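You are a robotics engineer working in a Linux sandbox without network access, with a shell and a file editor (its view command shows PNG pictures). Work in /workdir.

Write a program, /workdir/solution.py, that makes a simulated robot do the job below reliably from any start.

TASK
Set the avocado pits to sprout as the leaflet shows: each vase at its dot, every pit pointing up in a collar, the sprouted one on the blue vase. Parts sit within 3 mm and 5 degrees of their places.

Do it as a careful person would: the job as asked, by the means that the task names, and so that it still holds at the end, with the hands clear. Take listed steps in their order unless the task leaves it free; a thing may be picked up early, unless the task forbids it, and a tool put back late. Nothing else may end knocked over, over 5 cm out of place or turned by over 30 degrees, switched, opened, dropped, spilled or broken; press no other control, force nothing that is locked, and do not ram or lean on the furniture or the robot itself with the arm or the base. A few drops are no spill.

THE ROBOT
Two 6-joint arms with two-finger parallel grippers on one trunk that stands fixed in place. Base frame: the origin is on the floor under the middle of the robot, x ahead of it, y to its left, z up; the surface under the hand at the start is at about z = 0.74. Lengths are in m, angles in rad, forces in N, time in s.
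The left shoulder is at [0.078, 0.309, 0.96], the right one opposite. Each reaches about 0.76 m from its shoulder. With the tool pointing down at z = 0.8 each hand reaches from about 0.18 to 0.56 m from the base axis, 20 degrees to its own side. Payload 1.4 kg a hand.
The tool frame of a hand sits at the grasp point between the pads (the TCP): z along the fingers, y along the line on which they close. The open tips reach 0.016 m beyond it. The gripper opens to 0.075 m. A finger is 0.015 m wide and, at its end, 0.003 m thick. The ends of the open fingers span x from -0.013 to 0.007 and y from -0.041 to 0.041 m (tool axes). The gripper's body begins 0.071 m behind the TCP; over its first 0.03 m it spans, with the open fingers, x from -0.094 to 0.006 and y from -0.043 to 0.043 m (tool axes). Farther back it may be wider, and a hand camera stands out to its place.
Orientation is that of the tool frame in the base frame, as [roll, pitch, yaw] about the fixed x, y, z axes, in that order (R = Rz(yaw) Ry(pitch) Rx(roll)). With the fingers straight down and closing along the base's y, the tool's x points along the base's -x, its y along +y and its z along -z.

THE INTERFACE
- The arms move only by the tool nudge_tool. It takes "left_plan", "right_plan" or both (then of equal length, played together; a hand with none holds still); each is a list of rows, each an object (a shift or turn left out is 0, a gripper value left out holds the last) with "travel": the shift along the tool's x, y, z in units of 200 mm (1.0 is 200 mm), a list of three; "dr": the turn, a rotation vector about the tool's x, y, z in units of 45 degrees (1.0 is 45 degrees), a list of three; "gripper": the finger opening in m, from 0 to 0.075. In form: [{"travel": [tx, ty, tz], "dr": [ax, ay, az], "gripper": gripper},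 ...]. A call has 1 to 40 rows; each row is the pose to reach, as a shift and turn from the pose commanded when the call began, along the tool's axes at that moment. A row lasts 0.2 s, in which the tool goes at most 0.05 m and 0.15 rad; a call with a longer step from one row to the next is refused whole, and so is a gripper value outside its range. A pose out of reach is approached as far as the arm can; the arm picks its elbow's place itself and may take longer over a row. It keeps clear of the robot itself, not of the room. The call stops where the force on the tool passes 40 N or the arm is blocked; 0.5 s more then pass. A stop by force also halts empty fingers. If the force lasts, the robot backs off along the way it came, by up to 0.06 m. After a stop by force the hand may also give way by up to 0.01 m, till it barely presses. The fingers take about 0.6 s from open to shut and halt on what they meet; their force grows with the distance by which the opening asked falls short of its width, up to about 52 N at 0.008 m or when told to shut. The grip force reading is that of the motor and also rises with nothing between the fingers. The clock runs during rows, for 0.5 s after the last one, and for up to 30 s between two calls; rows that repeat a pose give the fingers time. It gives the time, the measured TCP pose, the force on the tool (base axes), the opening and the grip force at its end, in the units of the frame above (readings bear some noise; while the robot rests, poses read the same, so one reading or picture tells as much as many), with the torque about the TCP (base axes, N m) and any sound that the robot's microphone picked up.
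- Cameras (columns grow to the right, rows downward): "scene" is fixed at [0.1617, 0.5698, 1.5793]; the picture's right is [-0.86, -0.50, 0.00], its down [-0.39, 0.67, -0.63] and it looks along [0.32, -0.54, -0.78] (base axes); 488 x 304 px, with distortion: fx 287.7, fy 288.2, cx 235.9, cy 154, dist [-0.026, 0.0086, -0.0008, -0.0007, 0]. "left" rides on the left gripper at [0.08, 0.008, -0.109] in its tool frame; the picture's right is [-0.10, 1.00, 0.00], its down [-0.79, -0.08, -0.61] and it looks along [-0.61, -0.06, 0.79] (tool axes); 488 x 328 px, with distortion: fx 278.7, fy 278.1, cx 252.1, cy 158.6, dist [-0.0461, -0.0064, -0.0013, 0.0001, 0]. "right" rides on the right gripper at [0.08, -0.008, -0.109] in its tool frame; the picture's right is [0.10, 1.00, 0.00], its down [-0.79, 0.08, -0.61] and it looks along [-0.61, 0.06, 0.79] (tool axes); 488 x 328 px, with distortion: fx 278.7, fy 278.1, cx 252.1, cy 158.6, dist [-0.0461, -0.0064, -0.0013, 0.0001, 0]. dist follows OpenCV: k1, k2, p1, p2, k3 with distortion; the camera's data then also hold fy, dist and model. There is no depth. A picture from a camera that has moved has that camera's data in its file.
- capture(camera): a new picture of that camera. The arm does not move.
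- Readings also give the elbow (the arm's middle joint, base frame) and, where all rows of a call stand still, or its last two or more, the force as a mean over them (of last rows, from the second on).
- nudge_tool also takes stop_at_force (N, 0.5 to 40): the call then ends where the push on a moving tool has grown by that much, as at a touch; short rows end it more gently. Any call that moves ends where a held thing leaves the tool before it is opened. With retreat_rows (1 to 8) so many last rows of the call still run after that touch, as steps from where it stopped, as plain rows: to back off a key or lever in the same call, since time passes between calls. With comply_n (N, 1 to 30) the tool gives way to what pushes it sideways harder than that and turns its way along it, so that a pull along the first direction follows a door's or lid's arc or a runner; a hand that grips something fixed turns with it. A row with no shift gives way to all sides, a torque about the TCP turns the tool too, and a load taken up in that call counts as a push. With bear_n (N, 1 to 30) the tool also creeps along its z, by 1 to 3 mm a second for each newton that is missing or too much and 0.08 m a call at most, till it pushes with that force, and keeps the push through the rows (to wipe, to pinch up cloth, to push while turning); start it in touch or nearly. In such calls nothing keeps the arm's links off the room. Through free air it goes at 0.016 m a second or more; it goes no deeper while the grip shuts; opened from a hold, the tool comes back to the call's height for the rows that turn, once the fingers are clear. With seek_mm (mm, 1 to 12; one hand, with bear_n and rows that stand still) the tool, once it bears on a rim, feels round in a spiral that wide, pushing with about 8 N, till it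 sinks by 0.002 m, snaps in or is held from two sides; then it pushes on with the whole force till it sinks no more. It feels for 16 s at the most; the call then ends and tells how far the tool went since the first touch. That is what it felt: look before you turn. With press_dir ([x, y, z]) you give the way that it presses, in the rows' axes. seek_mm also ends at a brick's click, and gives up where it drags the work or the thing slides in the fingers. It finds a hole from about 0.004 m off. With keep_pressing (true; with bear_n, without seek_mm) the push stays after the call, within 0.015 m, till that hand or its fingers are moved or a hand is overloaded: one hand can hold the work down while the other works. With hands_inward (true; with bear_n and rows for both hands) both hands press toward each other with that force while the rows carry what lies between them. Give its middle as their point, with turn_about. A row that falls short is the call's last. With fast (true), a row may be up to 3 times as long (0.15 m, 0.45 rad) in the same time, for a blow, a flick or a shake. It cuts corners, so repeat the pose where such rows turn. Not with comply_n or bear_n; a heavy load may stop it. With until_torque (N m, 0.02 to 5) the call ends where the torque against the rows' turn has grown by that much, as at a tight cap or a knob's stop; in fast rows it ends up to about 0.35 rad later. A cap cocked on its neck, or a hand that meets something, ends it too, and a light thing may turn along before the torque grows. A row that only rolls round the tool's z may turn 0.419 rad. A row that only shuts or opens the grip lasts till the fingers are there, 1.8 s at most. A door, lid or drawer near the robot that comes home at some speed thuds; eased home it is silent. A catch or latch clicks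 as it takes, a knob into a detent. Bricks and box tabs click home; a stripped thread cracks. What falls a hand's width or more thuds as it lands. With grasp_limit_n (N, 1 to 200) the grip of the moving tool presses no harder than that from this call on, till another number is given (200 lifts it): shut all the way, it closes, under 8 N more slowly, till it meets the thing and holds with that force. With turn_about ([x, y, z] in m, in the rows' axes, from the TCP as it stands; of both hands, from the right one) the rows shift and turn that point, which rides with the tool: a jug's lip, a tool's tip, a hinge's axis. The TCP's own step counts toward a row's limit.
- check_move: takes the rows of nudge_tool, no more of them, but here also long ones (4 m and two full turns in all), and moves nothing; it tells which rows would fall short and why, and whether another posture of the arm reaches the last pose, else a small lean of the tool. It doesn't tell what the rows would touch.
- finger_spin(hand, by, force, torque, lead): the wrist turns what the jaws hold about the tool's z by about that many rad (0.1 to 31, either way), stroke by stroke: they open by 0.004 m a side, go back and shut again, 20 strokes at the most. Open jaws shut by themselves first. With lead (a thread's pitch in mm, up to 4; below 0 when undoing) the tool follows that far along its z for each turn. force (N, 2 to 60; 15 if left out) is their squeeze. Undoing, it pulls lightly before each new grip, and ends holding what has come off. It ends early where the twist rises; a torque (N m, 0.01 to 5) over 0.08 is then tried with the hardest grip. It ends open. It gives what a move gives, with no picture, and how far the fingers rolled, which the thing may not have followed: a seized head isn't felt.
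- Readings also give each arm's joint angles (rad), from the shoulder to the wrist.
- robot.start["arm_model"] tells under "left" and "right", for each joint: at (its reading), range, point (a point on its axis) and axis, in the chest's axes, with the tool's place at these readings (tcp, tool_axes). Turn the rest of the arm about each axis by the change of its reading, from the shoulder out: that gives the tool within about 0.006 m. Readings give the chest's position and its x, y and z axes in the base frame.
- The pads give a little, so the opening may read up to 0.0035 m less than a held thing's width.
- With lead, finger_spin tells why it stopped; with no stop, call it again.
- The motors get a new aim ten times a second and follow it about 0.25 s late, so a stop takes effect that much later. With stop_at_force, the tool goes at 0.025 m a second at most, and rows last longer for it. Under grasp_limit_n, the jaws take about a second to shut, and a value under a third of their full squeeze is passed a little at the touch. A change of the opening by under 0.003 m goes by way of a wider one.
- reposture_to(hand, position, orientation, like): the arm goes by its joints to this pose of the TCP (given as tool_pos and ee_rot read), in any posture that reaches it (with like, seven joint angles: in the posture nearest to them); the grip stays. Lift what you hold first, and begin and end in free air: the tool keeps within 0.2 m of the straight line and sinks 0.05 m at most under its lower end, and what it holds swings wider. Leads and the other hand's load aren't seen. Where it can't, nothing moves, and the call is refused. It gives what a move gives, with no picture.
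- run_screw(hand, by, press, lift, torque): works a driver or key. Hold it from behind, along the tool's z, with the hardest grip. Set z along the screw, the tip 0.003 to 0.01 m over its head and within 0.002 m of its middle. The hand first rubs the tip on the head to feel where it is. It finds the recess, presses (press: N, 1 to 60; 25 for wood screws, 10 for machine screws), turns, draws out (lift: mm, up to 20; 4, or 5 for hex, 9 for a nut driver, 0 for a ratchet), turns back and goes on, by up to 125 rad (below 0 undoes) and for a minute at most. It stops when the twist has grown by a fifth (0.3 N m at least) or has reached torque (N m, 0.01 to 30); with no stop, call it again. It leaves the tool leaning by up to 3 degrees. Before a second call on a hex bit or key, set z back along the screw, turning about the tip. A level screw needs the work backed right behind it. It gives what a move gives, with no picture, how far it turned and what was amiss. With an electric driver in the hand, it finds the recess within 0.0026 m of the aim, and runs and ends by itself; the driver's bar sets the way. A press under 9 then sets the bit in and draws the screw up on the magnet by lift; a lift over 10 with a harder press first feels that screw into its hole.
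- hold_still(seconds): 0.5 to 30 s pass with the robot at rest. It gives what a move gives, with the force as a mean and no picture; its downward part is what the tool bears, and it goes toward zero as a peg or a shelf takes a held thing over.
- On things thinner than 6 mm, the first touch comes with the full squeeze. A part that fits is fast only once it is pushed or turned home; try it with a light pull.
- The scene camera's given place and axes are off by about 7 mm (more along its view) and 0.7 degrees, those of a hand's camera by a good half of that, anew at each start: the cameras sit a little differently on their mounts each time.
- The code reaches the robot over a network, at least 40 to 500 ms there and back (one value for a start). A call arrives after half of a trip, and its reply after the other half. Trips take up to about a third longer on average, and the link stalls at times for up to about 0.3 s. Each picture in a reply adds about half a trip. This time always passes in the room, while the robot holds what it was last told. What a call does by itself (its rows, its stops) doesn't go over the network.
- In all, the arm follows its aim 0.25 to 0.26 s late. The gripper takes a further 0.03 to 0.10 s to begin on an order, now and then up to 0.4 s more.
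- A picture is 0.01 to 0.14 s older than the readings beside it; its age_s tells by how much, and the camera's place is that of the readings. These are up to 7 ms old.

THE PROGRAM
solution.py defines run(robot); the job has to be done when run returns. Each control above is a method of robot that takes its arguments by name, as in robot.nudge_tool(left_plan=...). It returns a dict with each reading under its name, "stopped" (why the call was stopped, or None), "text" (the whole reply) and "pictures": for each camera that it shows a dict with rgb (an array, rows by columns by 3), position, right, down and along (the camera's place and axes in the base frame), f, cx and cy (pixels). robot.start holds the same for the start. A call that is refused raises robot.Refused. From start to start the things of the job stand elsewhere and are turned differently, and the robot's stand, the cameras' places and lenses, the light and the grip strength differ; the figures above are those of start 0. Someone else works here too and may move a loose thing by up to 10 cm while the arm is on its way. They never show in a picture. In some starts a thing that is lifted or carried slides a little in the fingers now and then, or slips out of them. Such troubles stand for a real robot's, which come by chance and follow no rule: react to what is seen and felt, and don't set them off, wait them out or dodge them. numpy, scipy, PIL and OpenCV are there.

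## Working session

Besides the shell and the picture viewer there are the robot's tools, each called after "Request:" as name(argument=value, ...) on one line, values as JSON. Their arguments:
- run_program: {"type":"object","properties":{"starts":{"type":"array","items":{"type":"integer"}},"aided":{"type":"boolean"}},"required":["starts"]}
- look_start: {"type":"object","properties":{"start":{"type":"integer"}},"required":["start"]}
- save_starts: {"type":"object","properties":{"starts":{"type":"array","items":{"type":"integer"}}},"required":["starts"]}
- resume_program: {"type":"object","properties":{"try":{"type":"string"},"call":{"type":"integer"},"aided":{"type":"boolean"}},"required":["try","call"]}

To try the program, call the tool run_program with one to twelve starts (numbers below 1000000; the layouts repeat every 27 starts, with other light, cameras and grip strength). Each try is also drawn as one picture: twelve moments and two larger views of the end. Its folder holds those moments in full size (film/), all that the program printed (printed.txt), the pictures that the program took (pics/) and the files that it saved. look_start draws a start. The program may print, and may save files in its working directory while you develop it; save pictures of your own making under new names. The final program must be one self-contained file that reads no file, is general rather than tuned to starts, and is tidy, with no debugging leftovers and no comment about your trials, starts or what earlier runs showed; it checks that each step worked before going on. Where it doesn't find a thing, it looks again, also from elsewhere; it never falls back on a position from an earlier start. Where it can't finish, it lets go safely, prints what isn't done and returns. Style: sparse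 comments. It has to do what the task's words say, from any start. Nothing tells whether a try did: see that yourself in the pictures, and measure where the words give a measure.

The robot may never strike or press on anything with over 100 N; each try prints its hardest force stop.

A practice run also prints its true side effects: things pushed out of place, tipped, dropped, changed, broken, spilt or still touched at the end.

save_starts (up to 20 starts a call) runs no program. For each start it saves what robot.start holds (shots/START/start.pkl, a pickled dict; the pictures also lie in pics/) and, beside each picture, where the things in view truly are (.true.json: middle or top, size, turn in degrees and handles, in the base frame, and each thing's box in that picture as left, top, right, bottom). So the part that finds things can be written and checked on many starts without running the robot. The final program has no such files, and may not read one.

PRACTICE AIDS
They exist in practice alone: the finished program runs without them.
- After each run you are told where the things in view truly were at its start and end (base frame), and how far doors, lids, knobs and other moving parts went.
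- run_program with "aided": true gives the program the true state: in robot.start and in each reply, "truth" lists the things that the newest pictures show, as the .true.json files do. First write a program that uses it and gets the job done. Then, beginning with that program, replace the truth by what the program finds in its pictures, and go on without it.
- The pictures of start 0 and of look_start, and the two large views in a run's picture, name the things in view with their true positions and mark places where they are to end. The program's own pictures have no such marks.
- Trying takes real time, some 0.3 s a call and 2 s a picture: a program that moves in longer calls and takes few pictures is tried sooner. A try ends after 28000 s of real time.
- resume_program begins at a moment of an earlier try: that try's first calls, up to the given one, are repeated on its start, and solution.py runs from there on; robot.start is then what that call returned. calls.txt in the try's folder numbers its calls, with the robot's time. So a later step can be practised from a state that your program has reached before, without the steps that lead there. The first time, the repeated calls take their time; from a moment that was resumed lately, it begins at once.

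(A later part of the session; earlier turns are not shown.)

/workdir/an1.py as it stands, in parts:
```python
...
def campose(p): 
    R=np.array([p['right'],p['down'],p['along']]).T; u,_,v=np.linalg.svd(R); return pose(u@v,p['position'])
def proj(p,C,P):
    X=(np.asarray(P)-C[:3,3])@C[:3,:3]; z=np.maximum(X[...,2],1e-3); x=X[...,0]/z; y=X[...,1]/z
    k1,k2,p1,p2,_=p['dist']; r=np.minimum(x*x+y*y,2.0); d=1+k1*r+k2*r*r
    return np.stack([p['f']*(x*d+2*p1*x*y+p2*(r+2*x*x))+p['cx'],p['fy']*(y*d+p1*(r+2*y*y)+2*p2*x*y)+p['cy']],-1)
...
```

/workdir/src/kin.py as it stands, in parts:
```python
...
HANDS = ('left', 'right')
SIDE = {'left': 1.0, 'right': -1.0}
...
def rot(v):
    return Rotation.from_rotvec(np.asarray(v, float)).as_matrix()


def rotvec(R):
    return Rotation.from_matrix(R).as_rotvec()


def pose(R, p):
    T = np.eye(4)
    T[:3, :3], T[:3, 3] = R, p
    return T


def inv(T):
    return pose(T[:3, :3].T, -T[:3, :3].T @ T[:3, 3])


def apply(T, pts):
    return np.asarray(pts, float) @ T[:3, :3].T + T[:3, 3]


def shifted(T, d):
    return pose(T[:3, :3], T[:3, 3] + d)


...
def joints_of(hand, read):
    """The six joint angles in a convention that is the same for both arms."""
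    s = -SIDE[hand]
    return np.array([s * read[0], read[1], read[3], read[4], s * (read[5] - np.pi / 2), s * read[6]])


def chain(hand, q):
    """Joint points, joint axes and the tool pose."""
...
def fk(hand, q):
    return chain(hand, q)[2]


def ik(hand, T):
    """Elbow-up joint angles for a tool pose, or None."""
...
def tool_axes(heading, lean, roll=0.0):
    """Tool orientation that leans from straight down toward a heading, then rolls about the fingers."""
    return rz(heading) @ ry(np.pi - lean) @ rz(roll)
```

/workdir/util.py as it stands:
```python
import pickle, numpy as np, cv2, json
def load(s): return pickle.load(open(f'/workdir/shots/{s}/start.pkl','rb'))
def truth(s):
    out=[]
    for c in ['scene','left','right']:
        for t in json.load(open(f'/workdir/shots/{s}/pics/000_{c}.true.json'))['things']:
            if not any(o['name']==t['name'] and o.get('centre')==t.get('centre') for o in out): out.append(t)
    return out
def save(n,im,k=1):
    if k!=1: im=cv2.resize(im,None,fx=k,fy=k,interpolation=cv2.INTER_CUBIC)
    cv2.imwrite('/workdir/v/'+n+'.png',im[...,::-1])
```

```bash
cd /workdir; cat > an3.py <<'E'
from an1 import *
g,V=pickle.load(open('an2.pkl','rb'))
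L=pickle.load(open('runs/004_start1/log.pkl','rb')); s=L[0][2]
Ts=[T for h,T,r in L if h in HANDS]
def D6(x): return pose(rot(x[:3]),x[3:])
def torque(h,q):
    p,a,T=chain(h,q); ms=[(1,1.3,(p[1]+p[2])/2),(2,1.0,(p[2]+p[3])/2),(3,.45,(p[3]+p[4])/2),(4,.35,p[4]),(5,.7,apply(T,[-.04,0,-.1]))]
    return np.array([sum(np.cross(c-p[j],[0,0,-9.8*m])@a[j] for k,m,c in ms if k>=j) for j in range(6)])
for h in HANDS:
    T0=pose(Rotation.from_euler('xyz',s[h+'_ee_rot']).as_matrix(),s[h+'_tool_pos']); M=inv(T0)@campose(s['pictures'][h])
    vs=[v for v in V if v['h']==h]; cm=[T for v,T in zip(V,Ts) if v['h']==h]
    for k,v in enumerate(vs):
        v['q']=ik(h,v['C0']@inv(M)); v['tau']=torque(h,v['q']); v['dir']=np.sign(ik(h,cm[k])-ik(h,cm[k-1])) if k else np.zeros(6)
    vs=[v for v in vs if len(v['r'])>70]
    for name,use in [('mount',[0]),('mount+off',[0,1]),('+comp',[0,1,2]),('+signtau',[0,1,2,3]),('+dir',[0,1,2,4]),('+base',[0,1,2,5]),('+gain',[0,1,2,6]),('all',[0,1,2,3,4,5])]:
        sg=np.array([[.05]*3+[.01]*3,[.02]*6,[.003,.003,.003,.01,.01,.01],[.005]*6,[.005]*6,[.003]*3+[.002]*3,[.01]*6])
        def pred(x,v):
            X=np.zeros((7,6)); X[use]=x.reshape(-1,6)*sg[use]
            return D6(X[5])@fk(h,v['q']+X[1]+X[2]*v['tau']+X[3]*np.tanh(v['tau']/.1)+X[4]*v['dir']+X[6]*(v['q']-[0,.5,1.2,.8,0,0]))@M@D6(X[0]),X
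        def err(x,v):
            D=inv(v['C'])@pred(x,v)[0]; return np.r_[rotvec(D[:3,:3]),D[:3,3]]
        def f(x): return np.concatenate([np.linalg.cholesky(np.linalg.inv(v['cov']*.1+np.diag([.001**2]*3+[.0003**2]*3))).T@err(x,v) for v in vs]+[x])
        r=least_squares(f,np.zeros(6*len(use))); E=np.array([err(r.x,v) for v in vs])
        print(h,name,'cost %.0f'%r.cost,np.degrees(E[:,:3].std(0)),E[:,3:].std(0)*1e3)
        if name in('+comp','all'):
            X=pred(r.x,vs[0])[1]; print('   mount',np.degrees(X[0,:3]),X[0,3:]*1e3); print(np.degrees(X[1:5]))
    print('tau',np.array([v['tau'] for v in vs]).mean(0),np.array([v['tau'] for v in vs]).std(0))
E
python3 an3.py
```

```text
left mount cost 1079 [0.37 0.49 0.53] [2.9  1.47 1.71]
left mount+off cost 552 [0.19 0.16 0.26] [2.28 1.87 1.4 ]
left +comp cost 330 [0.17 0.16 0.21] [1.96 1.4  1.12]
   mount [-0.01  0.36 -1.15] [ 1.03 -7.13  6.79]
[[ 0.07 -3.42  1.22 -0.71  0.85 -0.15]
 [-0.    0.15  0.03  0.84  1.21 -0.06]
 [ 0.    0.    0.    0.    0.    0.  ]
 [ 0.    0.    0.    0.    0.    0.  ]]
left +signtau cost 323 [0.17 0.17 0.21] [1.93 1.41 1.1 ]
left +dir cost 310 [0.18 0.12 0.21] [1.97 1.27 1.21]
left +base cost 62 [0.04 0.1  0.08] [0.64 0.36 0.37]
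left +gain cost 241 [0.16 0.24 0.15] [1.31 1.19 1.05]
left all cost 16 [0.03 0.03 0.04] [0.19 0.27 0.21]
   mount [ 0.11  0.31 -0.78] [ 0.74 -3.93  2.84]
[[ 0.52 -0.33 -0.12 -1.44  1.37 -0.11]
 [-0.    0.04  0.09  0.28  0.08 -0.02]
 [-0.   -0.02 -0.01  0.02  0.19 -0.05]
 [-0.13 -0.01 -0.01 -0.   -0.01 -0.03]]
tau [ 0.    8.4   5.25  0.35  0.   -0.  ] [0.   2.14 0.3  0.28 0.02 0.  ]
right mount cost 737 [0.4  0.33 0.25] [1.41 2.03 1.7 ]
right mount+off cost 355 [0.28 0.18 0.15] [0.75 1.06 1.6 ]
right +comp cost 321 [0.26 0.14 0.16] [0.71 1.07 1.63]
   mount [ 0.02  1.52 -2.07] [-5.85  1.81 -9.52]
[[ 0.64 -0.01  0.73  0.12  0.95 -0.58]
 [-0.    0.03 -0.19  0.61 -1.86 -0.13]
 [ 0.    0.    0.    0.    0.    0.  ]
 [ 0.    0.    0.    0.    0.    0.  ]]
right +signtau cost 306 [0.25 0.11 0.18] [0.75 1.08 1.63]
right +dir cost 233 [0.25 0.1  0.12] [0.69 1.11 1.5 ]
right +base cost 218 [0.18 0.13 0.12] [0.72 0.95 1.45]
right +gain cost 250 [0.24 0.1  0.16] [0.8  1.12 1.42]
right all cost 167 [0.18 0.09 0.09] [0.7  1.   1.37]
   mount [-0.03  1.64 -2.22] [ -6.34   1.86 -10.16]
[[ 0.01 -0.07  0.1   0.51  0.6  -0.63]
 [-0.    0.03 -0.06  0.57 -0.04 -0.02]
 [ 0.   -0.    0.01  0.03 -0.26 -0.04]
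 [-0.11 -0.06 -0.05  0.03 -0.02  0.  ]]
tau [0.   9.6  5.17 0.27 0.01 0.  ] [0.   1.09 0.28 0.29 0.03 0.  ]
```

```bash
cd /workdir; sed -i "s/vs=\[v for v in vs if len(v\['r'\])>70\]/vs=[v for v in vs if len(v['r'])>70 and np.median(abs(v['r']))<0.1]/; s/for name,use in \[.*\]:/for name,use in [('off+base',[0,1,5]),('+comp',[0,1,2,5]),('+dir',[0,1,4,5]),('all',[0,1,2,4,5])]:/; s/print(np.degrees(X\[1:5\]))/print(np.degrees(X[[1,2,4]])); print('   base',np.degrees(X[5,:3]),1e3*(apply(D6(X[5]),arm_base(h))-arm_base(h)))/; s/\[.003\]\*3+\[.002\]\*3/[.01]*3+[.02]*3/; s/if name in('+comp','all')/if name in ('all',)/" an3.py; python3 an3.py
```

```text
left off+base cost 73 [0.11 0.09 0.08] [0.69 0.38 0.34]
left +comp cost 56 [0.05 0.1  0.07] [0.65 0.32 0.35]
left +dir cost 25 [0.1  0.05 0.04] [0.23 0.36 0.17]
left all cost 12 [0.04 0.04 0.04] [0.2  0.24 0.19]
   mount [ 0.12  0.34 -0.79] [ 0.73 -3.81  2.66]
[[ 0.41 -0.29  0.02 -1.42  1.43 -0.11]
 [ 0.    0.04  0.04  0.3   0.57 -0.03]
 [-0.12 -0.01  0.01  0.01 -0.02 -0.03]]
   base [ 0.18 -0.49  0.1 ] [-7.25  1.11  0.65]
tau [ 0.    8.4   5.25  0.35  0.   -0.  ] [0.   2.14 0.3  0.28 0.02 0.  ]
right off+base cost 95 [0.15 0.1  0.12] [0.61 0.69 0.57]
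right +comp cost 61 [0.06 0.08 0.09] [0.49 0.48 0.41]
right +dir cost 47 [0.11 0.08 0.07] [0.5  0.44 0.46]
right all cost 29 [0.05 0.06 0.04] [0.41 0.32 0.32]
   mount [ 0.04  1.67 -2.11] [ -6.31   1.88 -10.89]
[[ 0.23  0.3   0.25  0.18  0.46 -0.61]
 [-0.    0.05 -0.06  0.53  0.29 -0.01]
 [-0.1  -0.01 -0.01 -0.01 -0.04 -0.01]]
   base [-0.05 -0.95  0.13] [ 0.49  2.08 -1.69]
tau [0.   9.82 5.16 0.26 0.01 0.  ] [0.   0.81 0.29 0.31 0.03 0.  ]
```

```bash
cd /workdir
cat > src/bot0.py <<'E'
from kin import *
import pickle
class Bot:
    def __init__(s, robot):
        s.r=robot; s.last=robot.start; s.log=[]
        s.cmd={h:s.read(h) for h in HANDS}
    def read(s,h): return pose(Rotation.from_euler('xyz',s.last[h+'_ee_rot']).as_matrix(), s.last[h+'_tool_pos'])
    def q(s,h): return joints_of(h,s.last[h+'_joint angles'])
    def rows(s,h,path,g=None,**kw):
        for k in range(0,len(path),40):
            I=inv(s.cmd[h]); rows=[]
            for P in path[k:k+40]:
                D=I@P; rows.append(dict(travel=list(D[:3,3]/0.2),dr=list(rotvec(D[:3,:3])/(np.pi/4))))
                if g is not None: rows[-1]['gripper']=g
            s.last=s.r.nudge_tool(**{h+'_plan':rows},**kw); s.cmd[h]=P
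    def go(s,h,T,**kw):
        q0=ik(h,s.cmd[h]); q1=ik(h,T)
        if q1 is None: print('no ik'); return False
        n=max(2,int(np.abs(q1-q0).max()/0.05)+1)
        s.rows(h,[fk(h,q0+(q1-q0)*(0.5-0.5*np.cos(np.pi*(i+1)/n))) for i in range(n)]+[T,T],**kw)
        return True
    def line(s,h,T,step=0.008,**kw):
        A=s.cmd[h]; w=rotvec(A[:3,:3].T@T[:3,:3]); d=T[:3,3]-A[:3,3]
        n=int(max(np.linalg.norm(d)/step,np.linalg.norm(w)/0.07))+1
        s.rows(h,[pose(A[:3,:3]@rot(w*(i+1)/n),A[:3,3]+d*(i+1)/n) for i in range(n)]+[T,T],**kw)
    def grip(s,h,g,**kw): s.rows(h,[s.cmd[h]]*3,g=g,**kw)
    def shot(s,c,tag=''):
        r=s.r.capture(camera=c); s.log.append(dict(cam=c,tag=tag,pic=r['pictures'][c],truth=r.get('truth'),last={k:v for k,v in s.last.items() if k not in('pictures',)})); return r
    def dump(s): pickle.dump(s.log,open('log.pkl','wb'))
    def say(s,h,tag=''):
        print(tag,s.last['stopped'],'err',np.round(1000*(s.read(h)-s.cmd[h])[:3,3],1),'F',s.last[h+'_contact_force'],'w',s.last[h+'_width'],s.last[h+'_grasp_force'],s.last['clock'])
E
cat > solution.py <<'E'
import sys
sys.path.insert(0,'/workdir/src')
from bot0 import *
def run(robot):
    b=Bot(robot)
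    for h in HANDS:
        b.go(h,pose(tool_axes(0,0.1),[0.27,0.36*SIDE[h],0.97]))
        for g in [0.075,0.055,0.035,0.015,0.0]:
            b.grip(h,g); b.shot(h,'own')
        b.grip(h,0.075)
    b.go('left',pose(tool_axes(-1.3,1.25),[0.25,0.02,1.04]))
    for roll in [-1.8,-1.2,-.6,0,.6,1.2,1.8]:
        b.go('right',pose(tool_axes(0,0,roll),[0.36,-0.24,0.93])); b.shot('left','other')
    b.grip('right',0)
    for roll in [1.8,0.3,-1.3]:
        b.go('right',pose(tool_axes(0,0,roll),[0.36,-0.24,0.93])); b.shot('left','other')
    b.dump()
E
```

```text
(no output)
```

Request:
run_program(starts=[1])

```text
start 1: the program ran to its end; ended at 80 s after 46 calls; force stops 0; side effects: none; picture: runs/005_start1/film.png
truly, at the start (base frame, m): stone vase block middle [0.539, 0.061, 0.767], turned -91.0 degrees; orange sprouting vase middle [0.549, 0.345, 0.787], turned -116.0 degrees; white pit collar middle [0.383, 0.157, 0.765], turned -3.0 degrees; plain avocado pit middle [0.426, -0.148, 0.781], turned -91.0 degrees; green sprouting vase middle [0.378, 0.271, 0.797], turned -34.0 degrees; white pit collar middle [0.446, 0.038, 0.765], turned -120.0 degrees; plain avocado pit middle [0.505, -0.214, 0.781], turned -91.0 degrees; blue sprouting vase middle [0.636, 0.34, 0.807], turned 8.0 degrees; white pit collar middle [0.34, -0.048, 0.754], turned 128.0 degrees; sprouted avocado pit middle [0.587, -0.15, 0.801], turned -91.0 degrees; short slate board middle [0.509, 0.061, 0.751], turned -91.0 degrees
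truly, at the end (base frame, m): stone vase block middle [0.539, 0.061, 0.767], turned -91.0 degrees; orange sprouting vase middle [0.549, 0.345, 0.787], turned -116.0 degrees; white pit collar middle [0.383, 0.157, 0.765], turned -3.0 degrees; plain avocado pit middle [0.426, -0.148, 0.781], turned -91.0 degrees; green sprouting vase middle [0.378, 0.271, 0.797], turned -34.0 degrees; white pit collar middle [0.446, 0.038, 0.765], turned -120.0 degrees; plain avocado pit middle [0.505, -0.214, 0.781], turned -91.0 degrees; blue sprouting vase middle [0.636, 0.34, 0.807], turned 8.0 degrees; white pit collar middle [0.34, -0.048, 0.754], turned 128.0 degrees; sprouted avocado pit middle [0.587, -0.15, 0.801], turned -91.0 degrees; short slate board middle [0.509, 0.061, 0.751], turned -91.0 degrees
```

```bash
cd /workdir; python3 -c "
from util import *
L=pickle.load(open('runs/005_start1/log.pkl','rb'))
ims=[l['pic']['rgb'][::-1,::-1] for l in L if l['tag']=='other']
gam=lambda im:(255*(im/255.)**.55).astype(np.uint8)
ims=[gam(ims[i][90:,100:420]) for i in (0,1,3,5,6,8)]
save('a',np.vstack([np.hstack(ims[0:3]),np.hstack(ims[3:6])]),1.8)
ims=[gam(l['pic']['rgb'][90:]) for l in L if l['tag']=='own']
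save('b',np.vstack([np.hstack([ims[0],ims[5]]),np.hstack([ims[2],ims[7]]),np.hstack([ims[4],ims[9]])]),1.6)
"
```

```text
(no output)
```

View /workdir/v/a.png

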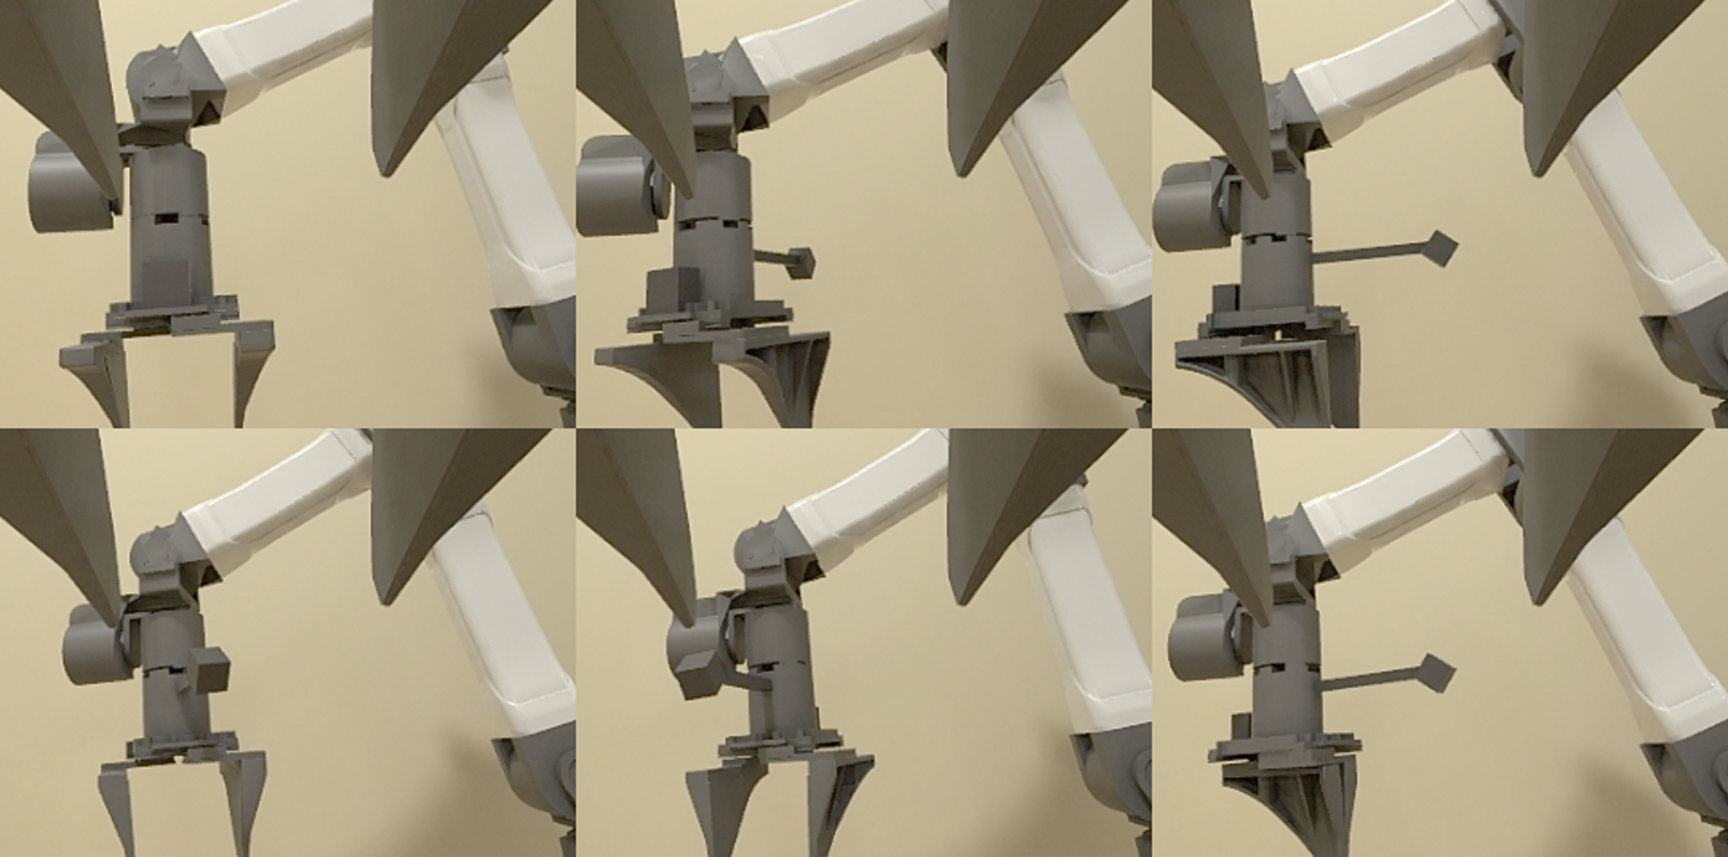

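View /workdir/v/b.png

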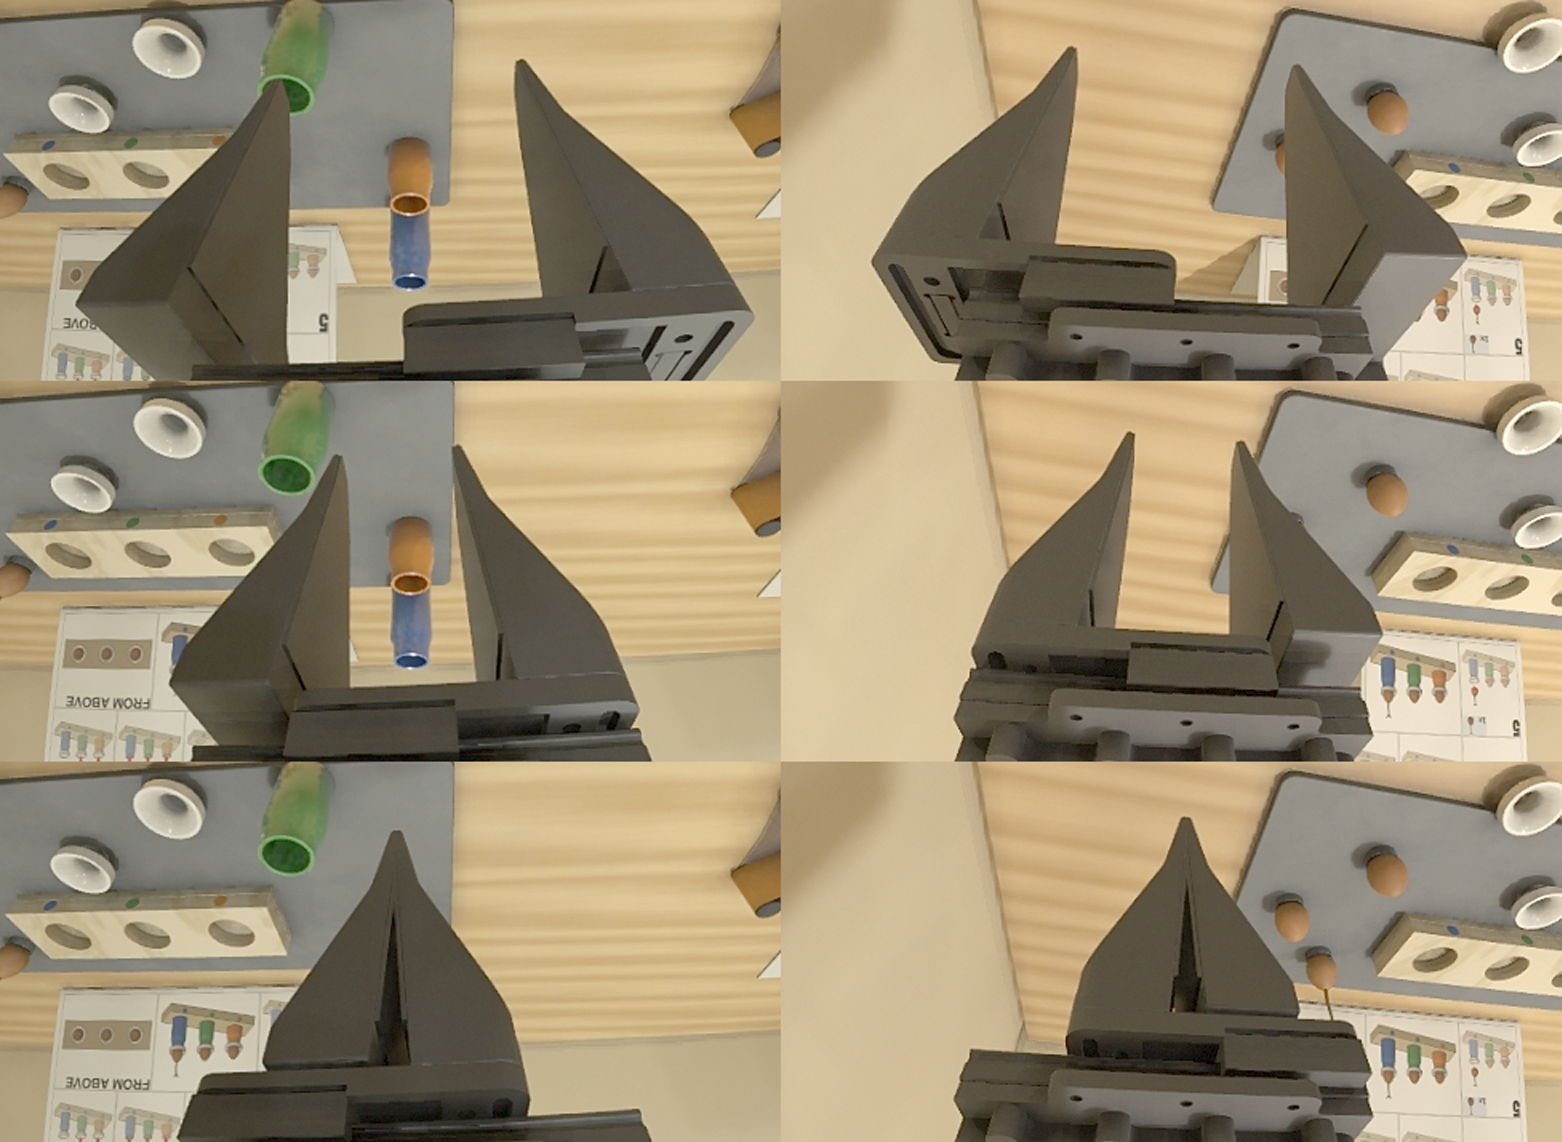

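```bash
cd /workdir; cat > solution.py <<'E'
import sys
sys.path.insert(0,'/workdir/src')
from bot0 import *
def run(robot):
    b=Bot(robot)
    b.go('right',pose(tool_axes(0,0,0),[0.33,-0.17,0.95]))
    b.go('left',pose(tool_axes(-1.45,1.0),[0.29,0.02,1.04]))
    b.grip('right',0)
    for roll in [0,0.25]:
        b.go('right',pose(tool_axes(0,0,roll),[0.34,-0.14,0.94])); b.shot('left','other')
    b.grip('right',0.075)
    for roll in [0.1,1.6,-1.5]:
        b.go('right',pose(tool_axes(0,0,roll),[0.32,-0.16,0.94])); b.shot('left','other')
    b.dump()
E
```

```text
(no output)
```

Request:
run_program(starts=[1], aided=true)

```text
start 1: the program ran to its end; ended at 37 s after 15 calls; force stops 0; side effects: none; picture: runs/006_start1/film.png
truly, at the start (base frame, m): stone vase block middle [0.539, 0.061, 0.767], turned -91.0 degrees; orange sprouting vase middle [0.549, 0.345, 0.787], turned -116.0 degrees; white pit collar middle [0.383, 0.157, 0.765], turned -3.0 degrees; plain avocado pit middle [0.426, -0.148, 0.781], turned -91.0 degrees; green sprouting vase middle [0.378, 0.271, 0.797], turned -34.0 degrees; white pit collar middle [0.446, 0.038, 0.765], turned -120.0 degrees; plain avocado pit middle [0.505, -0.214, 0.781], turned -91.0 degrees; blue sprouting vase middle [0.636, 0.34, 0.807], turned 8.0 degrees; white pit collar middle [0.34, -0.048, 0.754], turned 128.0 degrees; sprouted avocado pit middle [0.587, -0.15, 0.801], turned -91.0 degrees; short slate board middle [0.509, 0.061, 0.751], turned -91.0 degrees
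truly, at the end (base frame, m): stone vase block middle [0.539, 0.061, 0.767], turned -91.0 degrees; orange sprouting vase middle [0.549, 0.345, 0.787], turned -116.0 degrees; white pit collar middle [0.383, 0.157, 0.765], turned -3.0 degrees; plain avocado pit middle [0.426, -0.148, 0.781], turned -91.0 degrees; green sprouting vase middle [0.378, 0.271, 0.797], turned -34.0 degrees; white pit collar middle [0.446, 0.038, 0.765], turned -120.0 degrees; plain avocado pit middle [0.505, -0.214, 0.781], turned -91.0 degrees; blue sprouting vase middle [0.636, 0.34, 0.807], turned 8.0 degrees; white pit collar middle [0.34, -0.048, 0.754], turned 128.0 degrees; sprouted avocado pit middle [0.587, -0.15, 0.801], turned -91.0 degrees; short slate board middle [0.509, 0.061, 0.751], turned -91.0 degrees
```

```bash
cd /workdir; cat > an4.py <<'E'
from an1 import *
from scipy.ndimage import map_coordinates
L=pickle.load(open('runs/006_start1/log.pkl','rb'))
out=[]
for k,ax in [(0,0),(4,1)]:
    l=L[k]; p=l['pic']; s=l['last']; T=pose(Rotation.from_euler('xyz',s['right_ee_rot']).as_matrix(),s['right_tool_pos'])
    C=campose(p)@pose(rot(np.radians([-1.2,0.5,-1.2])),[-.003,-.005,.002])
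    u=np.arange(-.13,.12,.00033); z=np.arange(-.2,.04,.00033); U,Z=np.meshgrid(u,z)
    P=np.stack([U,0*U,Z] if ax==0 else [0*U-.02,U,Z],-1); uv=proj(p,C,apply(T,P)).astype(np.float32)
    im=cv2.remap(p['rgb'],uv[...,0],uv[...,1],cv2.INTER_CUBIC); im=(255*(im/255.)**.55).astype(np.uint8)
    for a in np.arange(-.12,.121,.02):
        x=int((a+.13)/.00033); cv2.line(im,(x,0),(x,2000),(255,0,0) if abs(a)<1e-6 else (0,200,255),1); cv2.putText(im,'%d'%round(a*1e3),(x+2,12),0,.4,(0,0,255))
    for a in np.arange(-.18,.04,.02):
        x=int((a+.2)/.00033); cv2.line(im,(0,x),(2000,x),(255,0,0) if abs(a)<1e-6 else (0,200,255),1); cv2.putText(im,'%d'%round(a*1e3),(2,x-2),0,.4,(0,0,255))
    out.append(im)
save('a',np.hstack(out))
E
python3 an4.py
```

```text
(no output)
```

View /workdir/v/a.png

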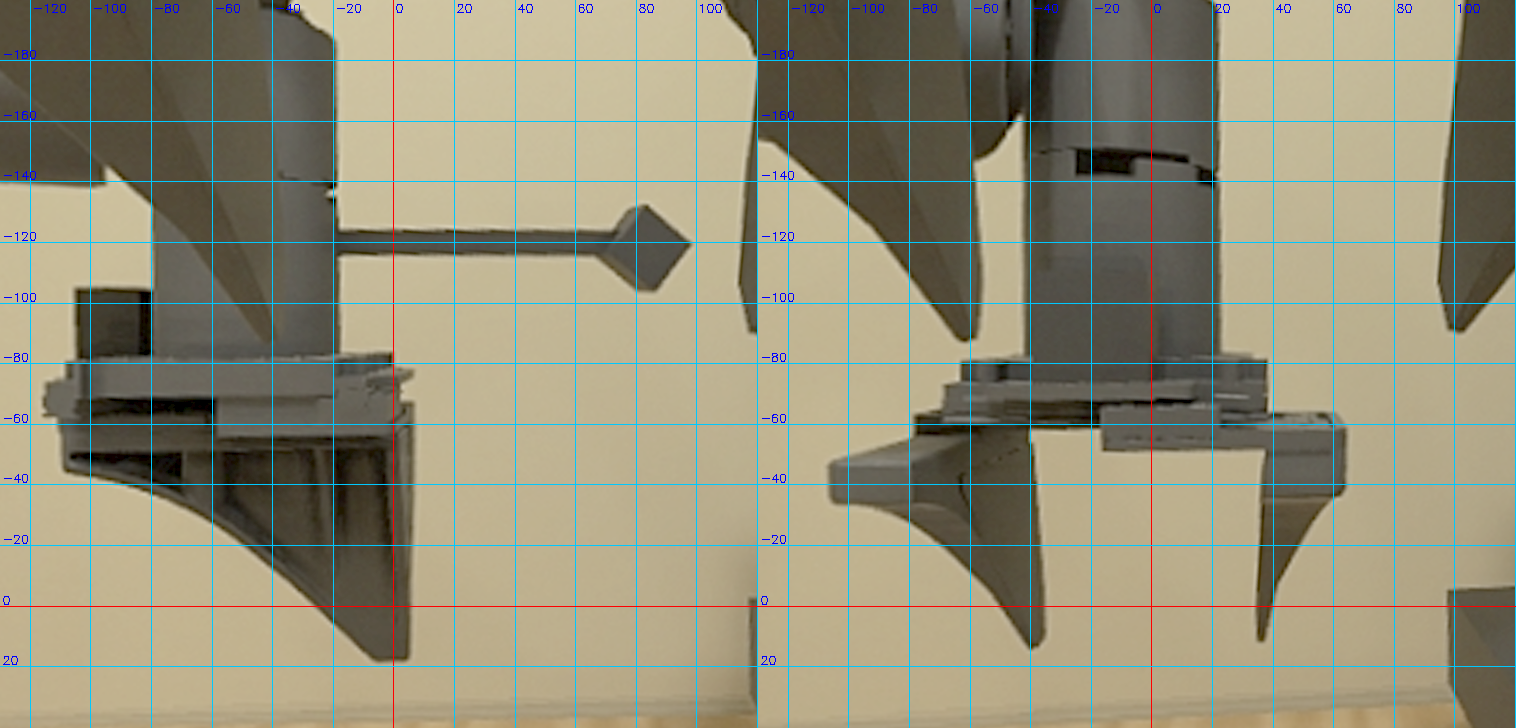

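```bash
cd /workdir
cat > solution.py <<'E'
import sys
sys.path.insert(0,'/workdir/src')
from bot0 import *
def look(h,target,dist,az,el,roll):
    d=np.array([np.cos(az)*np.cos(el),np.sin(az)*np.cos(el),-np.sin(el)])
    R=rz(az)@ry(np.pi-(np.pi/2-el-np.radians(22)))
    R=rot(d*roll)@R
    return pose(R,target-d*dist-R@[0.08,0.008*SIDE[h],-0.109])
def low(h,T):
    return apply(T,[[0,.04,.016],[0,-.04,.016],[.085,0,-.118],[-.1,.06,-.046],[-.1,-.06,-.046]])
def run(robot):
    b=Bot(robot); rng=np.random.default_rng(int(robot.start['left_tool_pos'][1]*1e4))
    park={'left':pose(tool_axes(0.3,0),[0.24,0.45,1.02]),'right':pose(tool_axes(-0.1,0),[0.25,-0.40,1.02])}
    seen={}
    def shot(c,tag):
        for t in b.shot(c,tag)['truth']:
            if 'size' in t: seen[(t['name'],tuple(t['centre']))]=t
    for h in HANDS:
        b.go(h,park[h]); shot(h,'open'); b.grip(h,0); shot(h,'park')
    shot('scene','scene')
    for h in HANDS:
        sg=SIDE[h]
        b.go(h,pose(tool_axes(-0.3*sg,0),[0.25,0.17*sg,1.02])); shot(h,'over')
        blk=[t for t in seen.values() if 'block' in t['name']][0]
        def views(target,n,dist,zmin,tag):
            Ts=[]
            for k in range(600):
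                T=look(h,target,rng.uniform(*dist),rng.uniform(-1.3,1.3)-0.3*sg,rng.uniform(0.35,1.4),rng.uniform(-.7,.7))
                q=ik(h,T); P=low(h,T)
                if q is None or q[2]<0.45 or P[:,2].min()<zmin or P[:,0].max()>blk['centre'][0]+0.1 or P[:,0].min()<0.22 or (P[:,1]*sg).min()<-0.12: continue
                Ts.append((q,T))
            if not Ts: return
            ch=[Ts[0]]
            while len(ch)<n: ch.append(max(Ts,key=lambda a:min(np.linalg.norm(a[0]-c[0]) for c in ch)))
            for q,T in sorted(ch,key=lambda a:a[0][5]):
                if zmin<0.92: b.line(h,shifted(b.cmd[h],[0,0,0.0])); b.go(h,pose(tool_axes(0,0.2),[0.38,0.2*sg,1.0]))
                b.go(h,T); shot(h,tag)
        views(np.array(blk['centre']),5,(0.24,0.45),0.93,'cal')
        for t in list(seen.values()):
            if ('sprouting' in t['name'] or 'pit' in t['name']) and (t['centre'][1]>0.03)==(h=='left'):
                views(np.array(t['centre']),1,(0.19,0.27),0.885,t['name'])
        b.go(h,pose(tool_axes(0,0.2),[0.38,0.2*sg,1.0])); b.go(h,park[h])
    b.dump()
E
```

```text
(no output)
```

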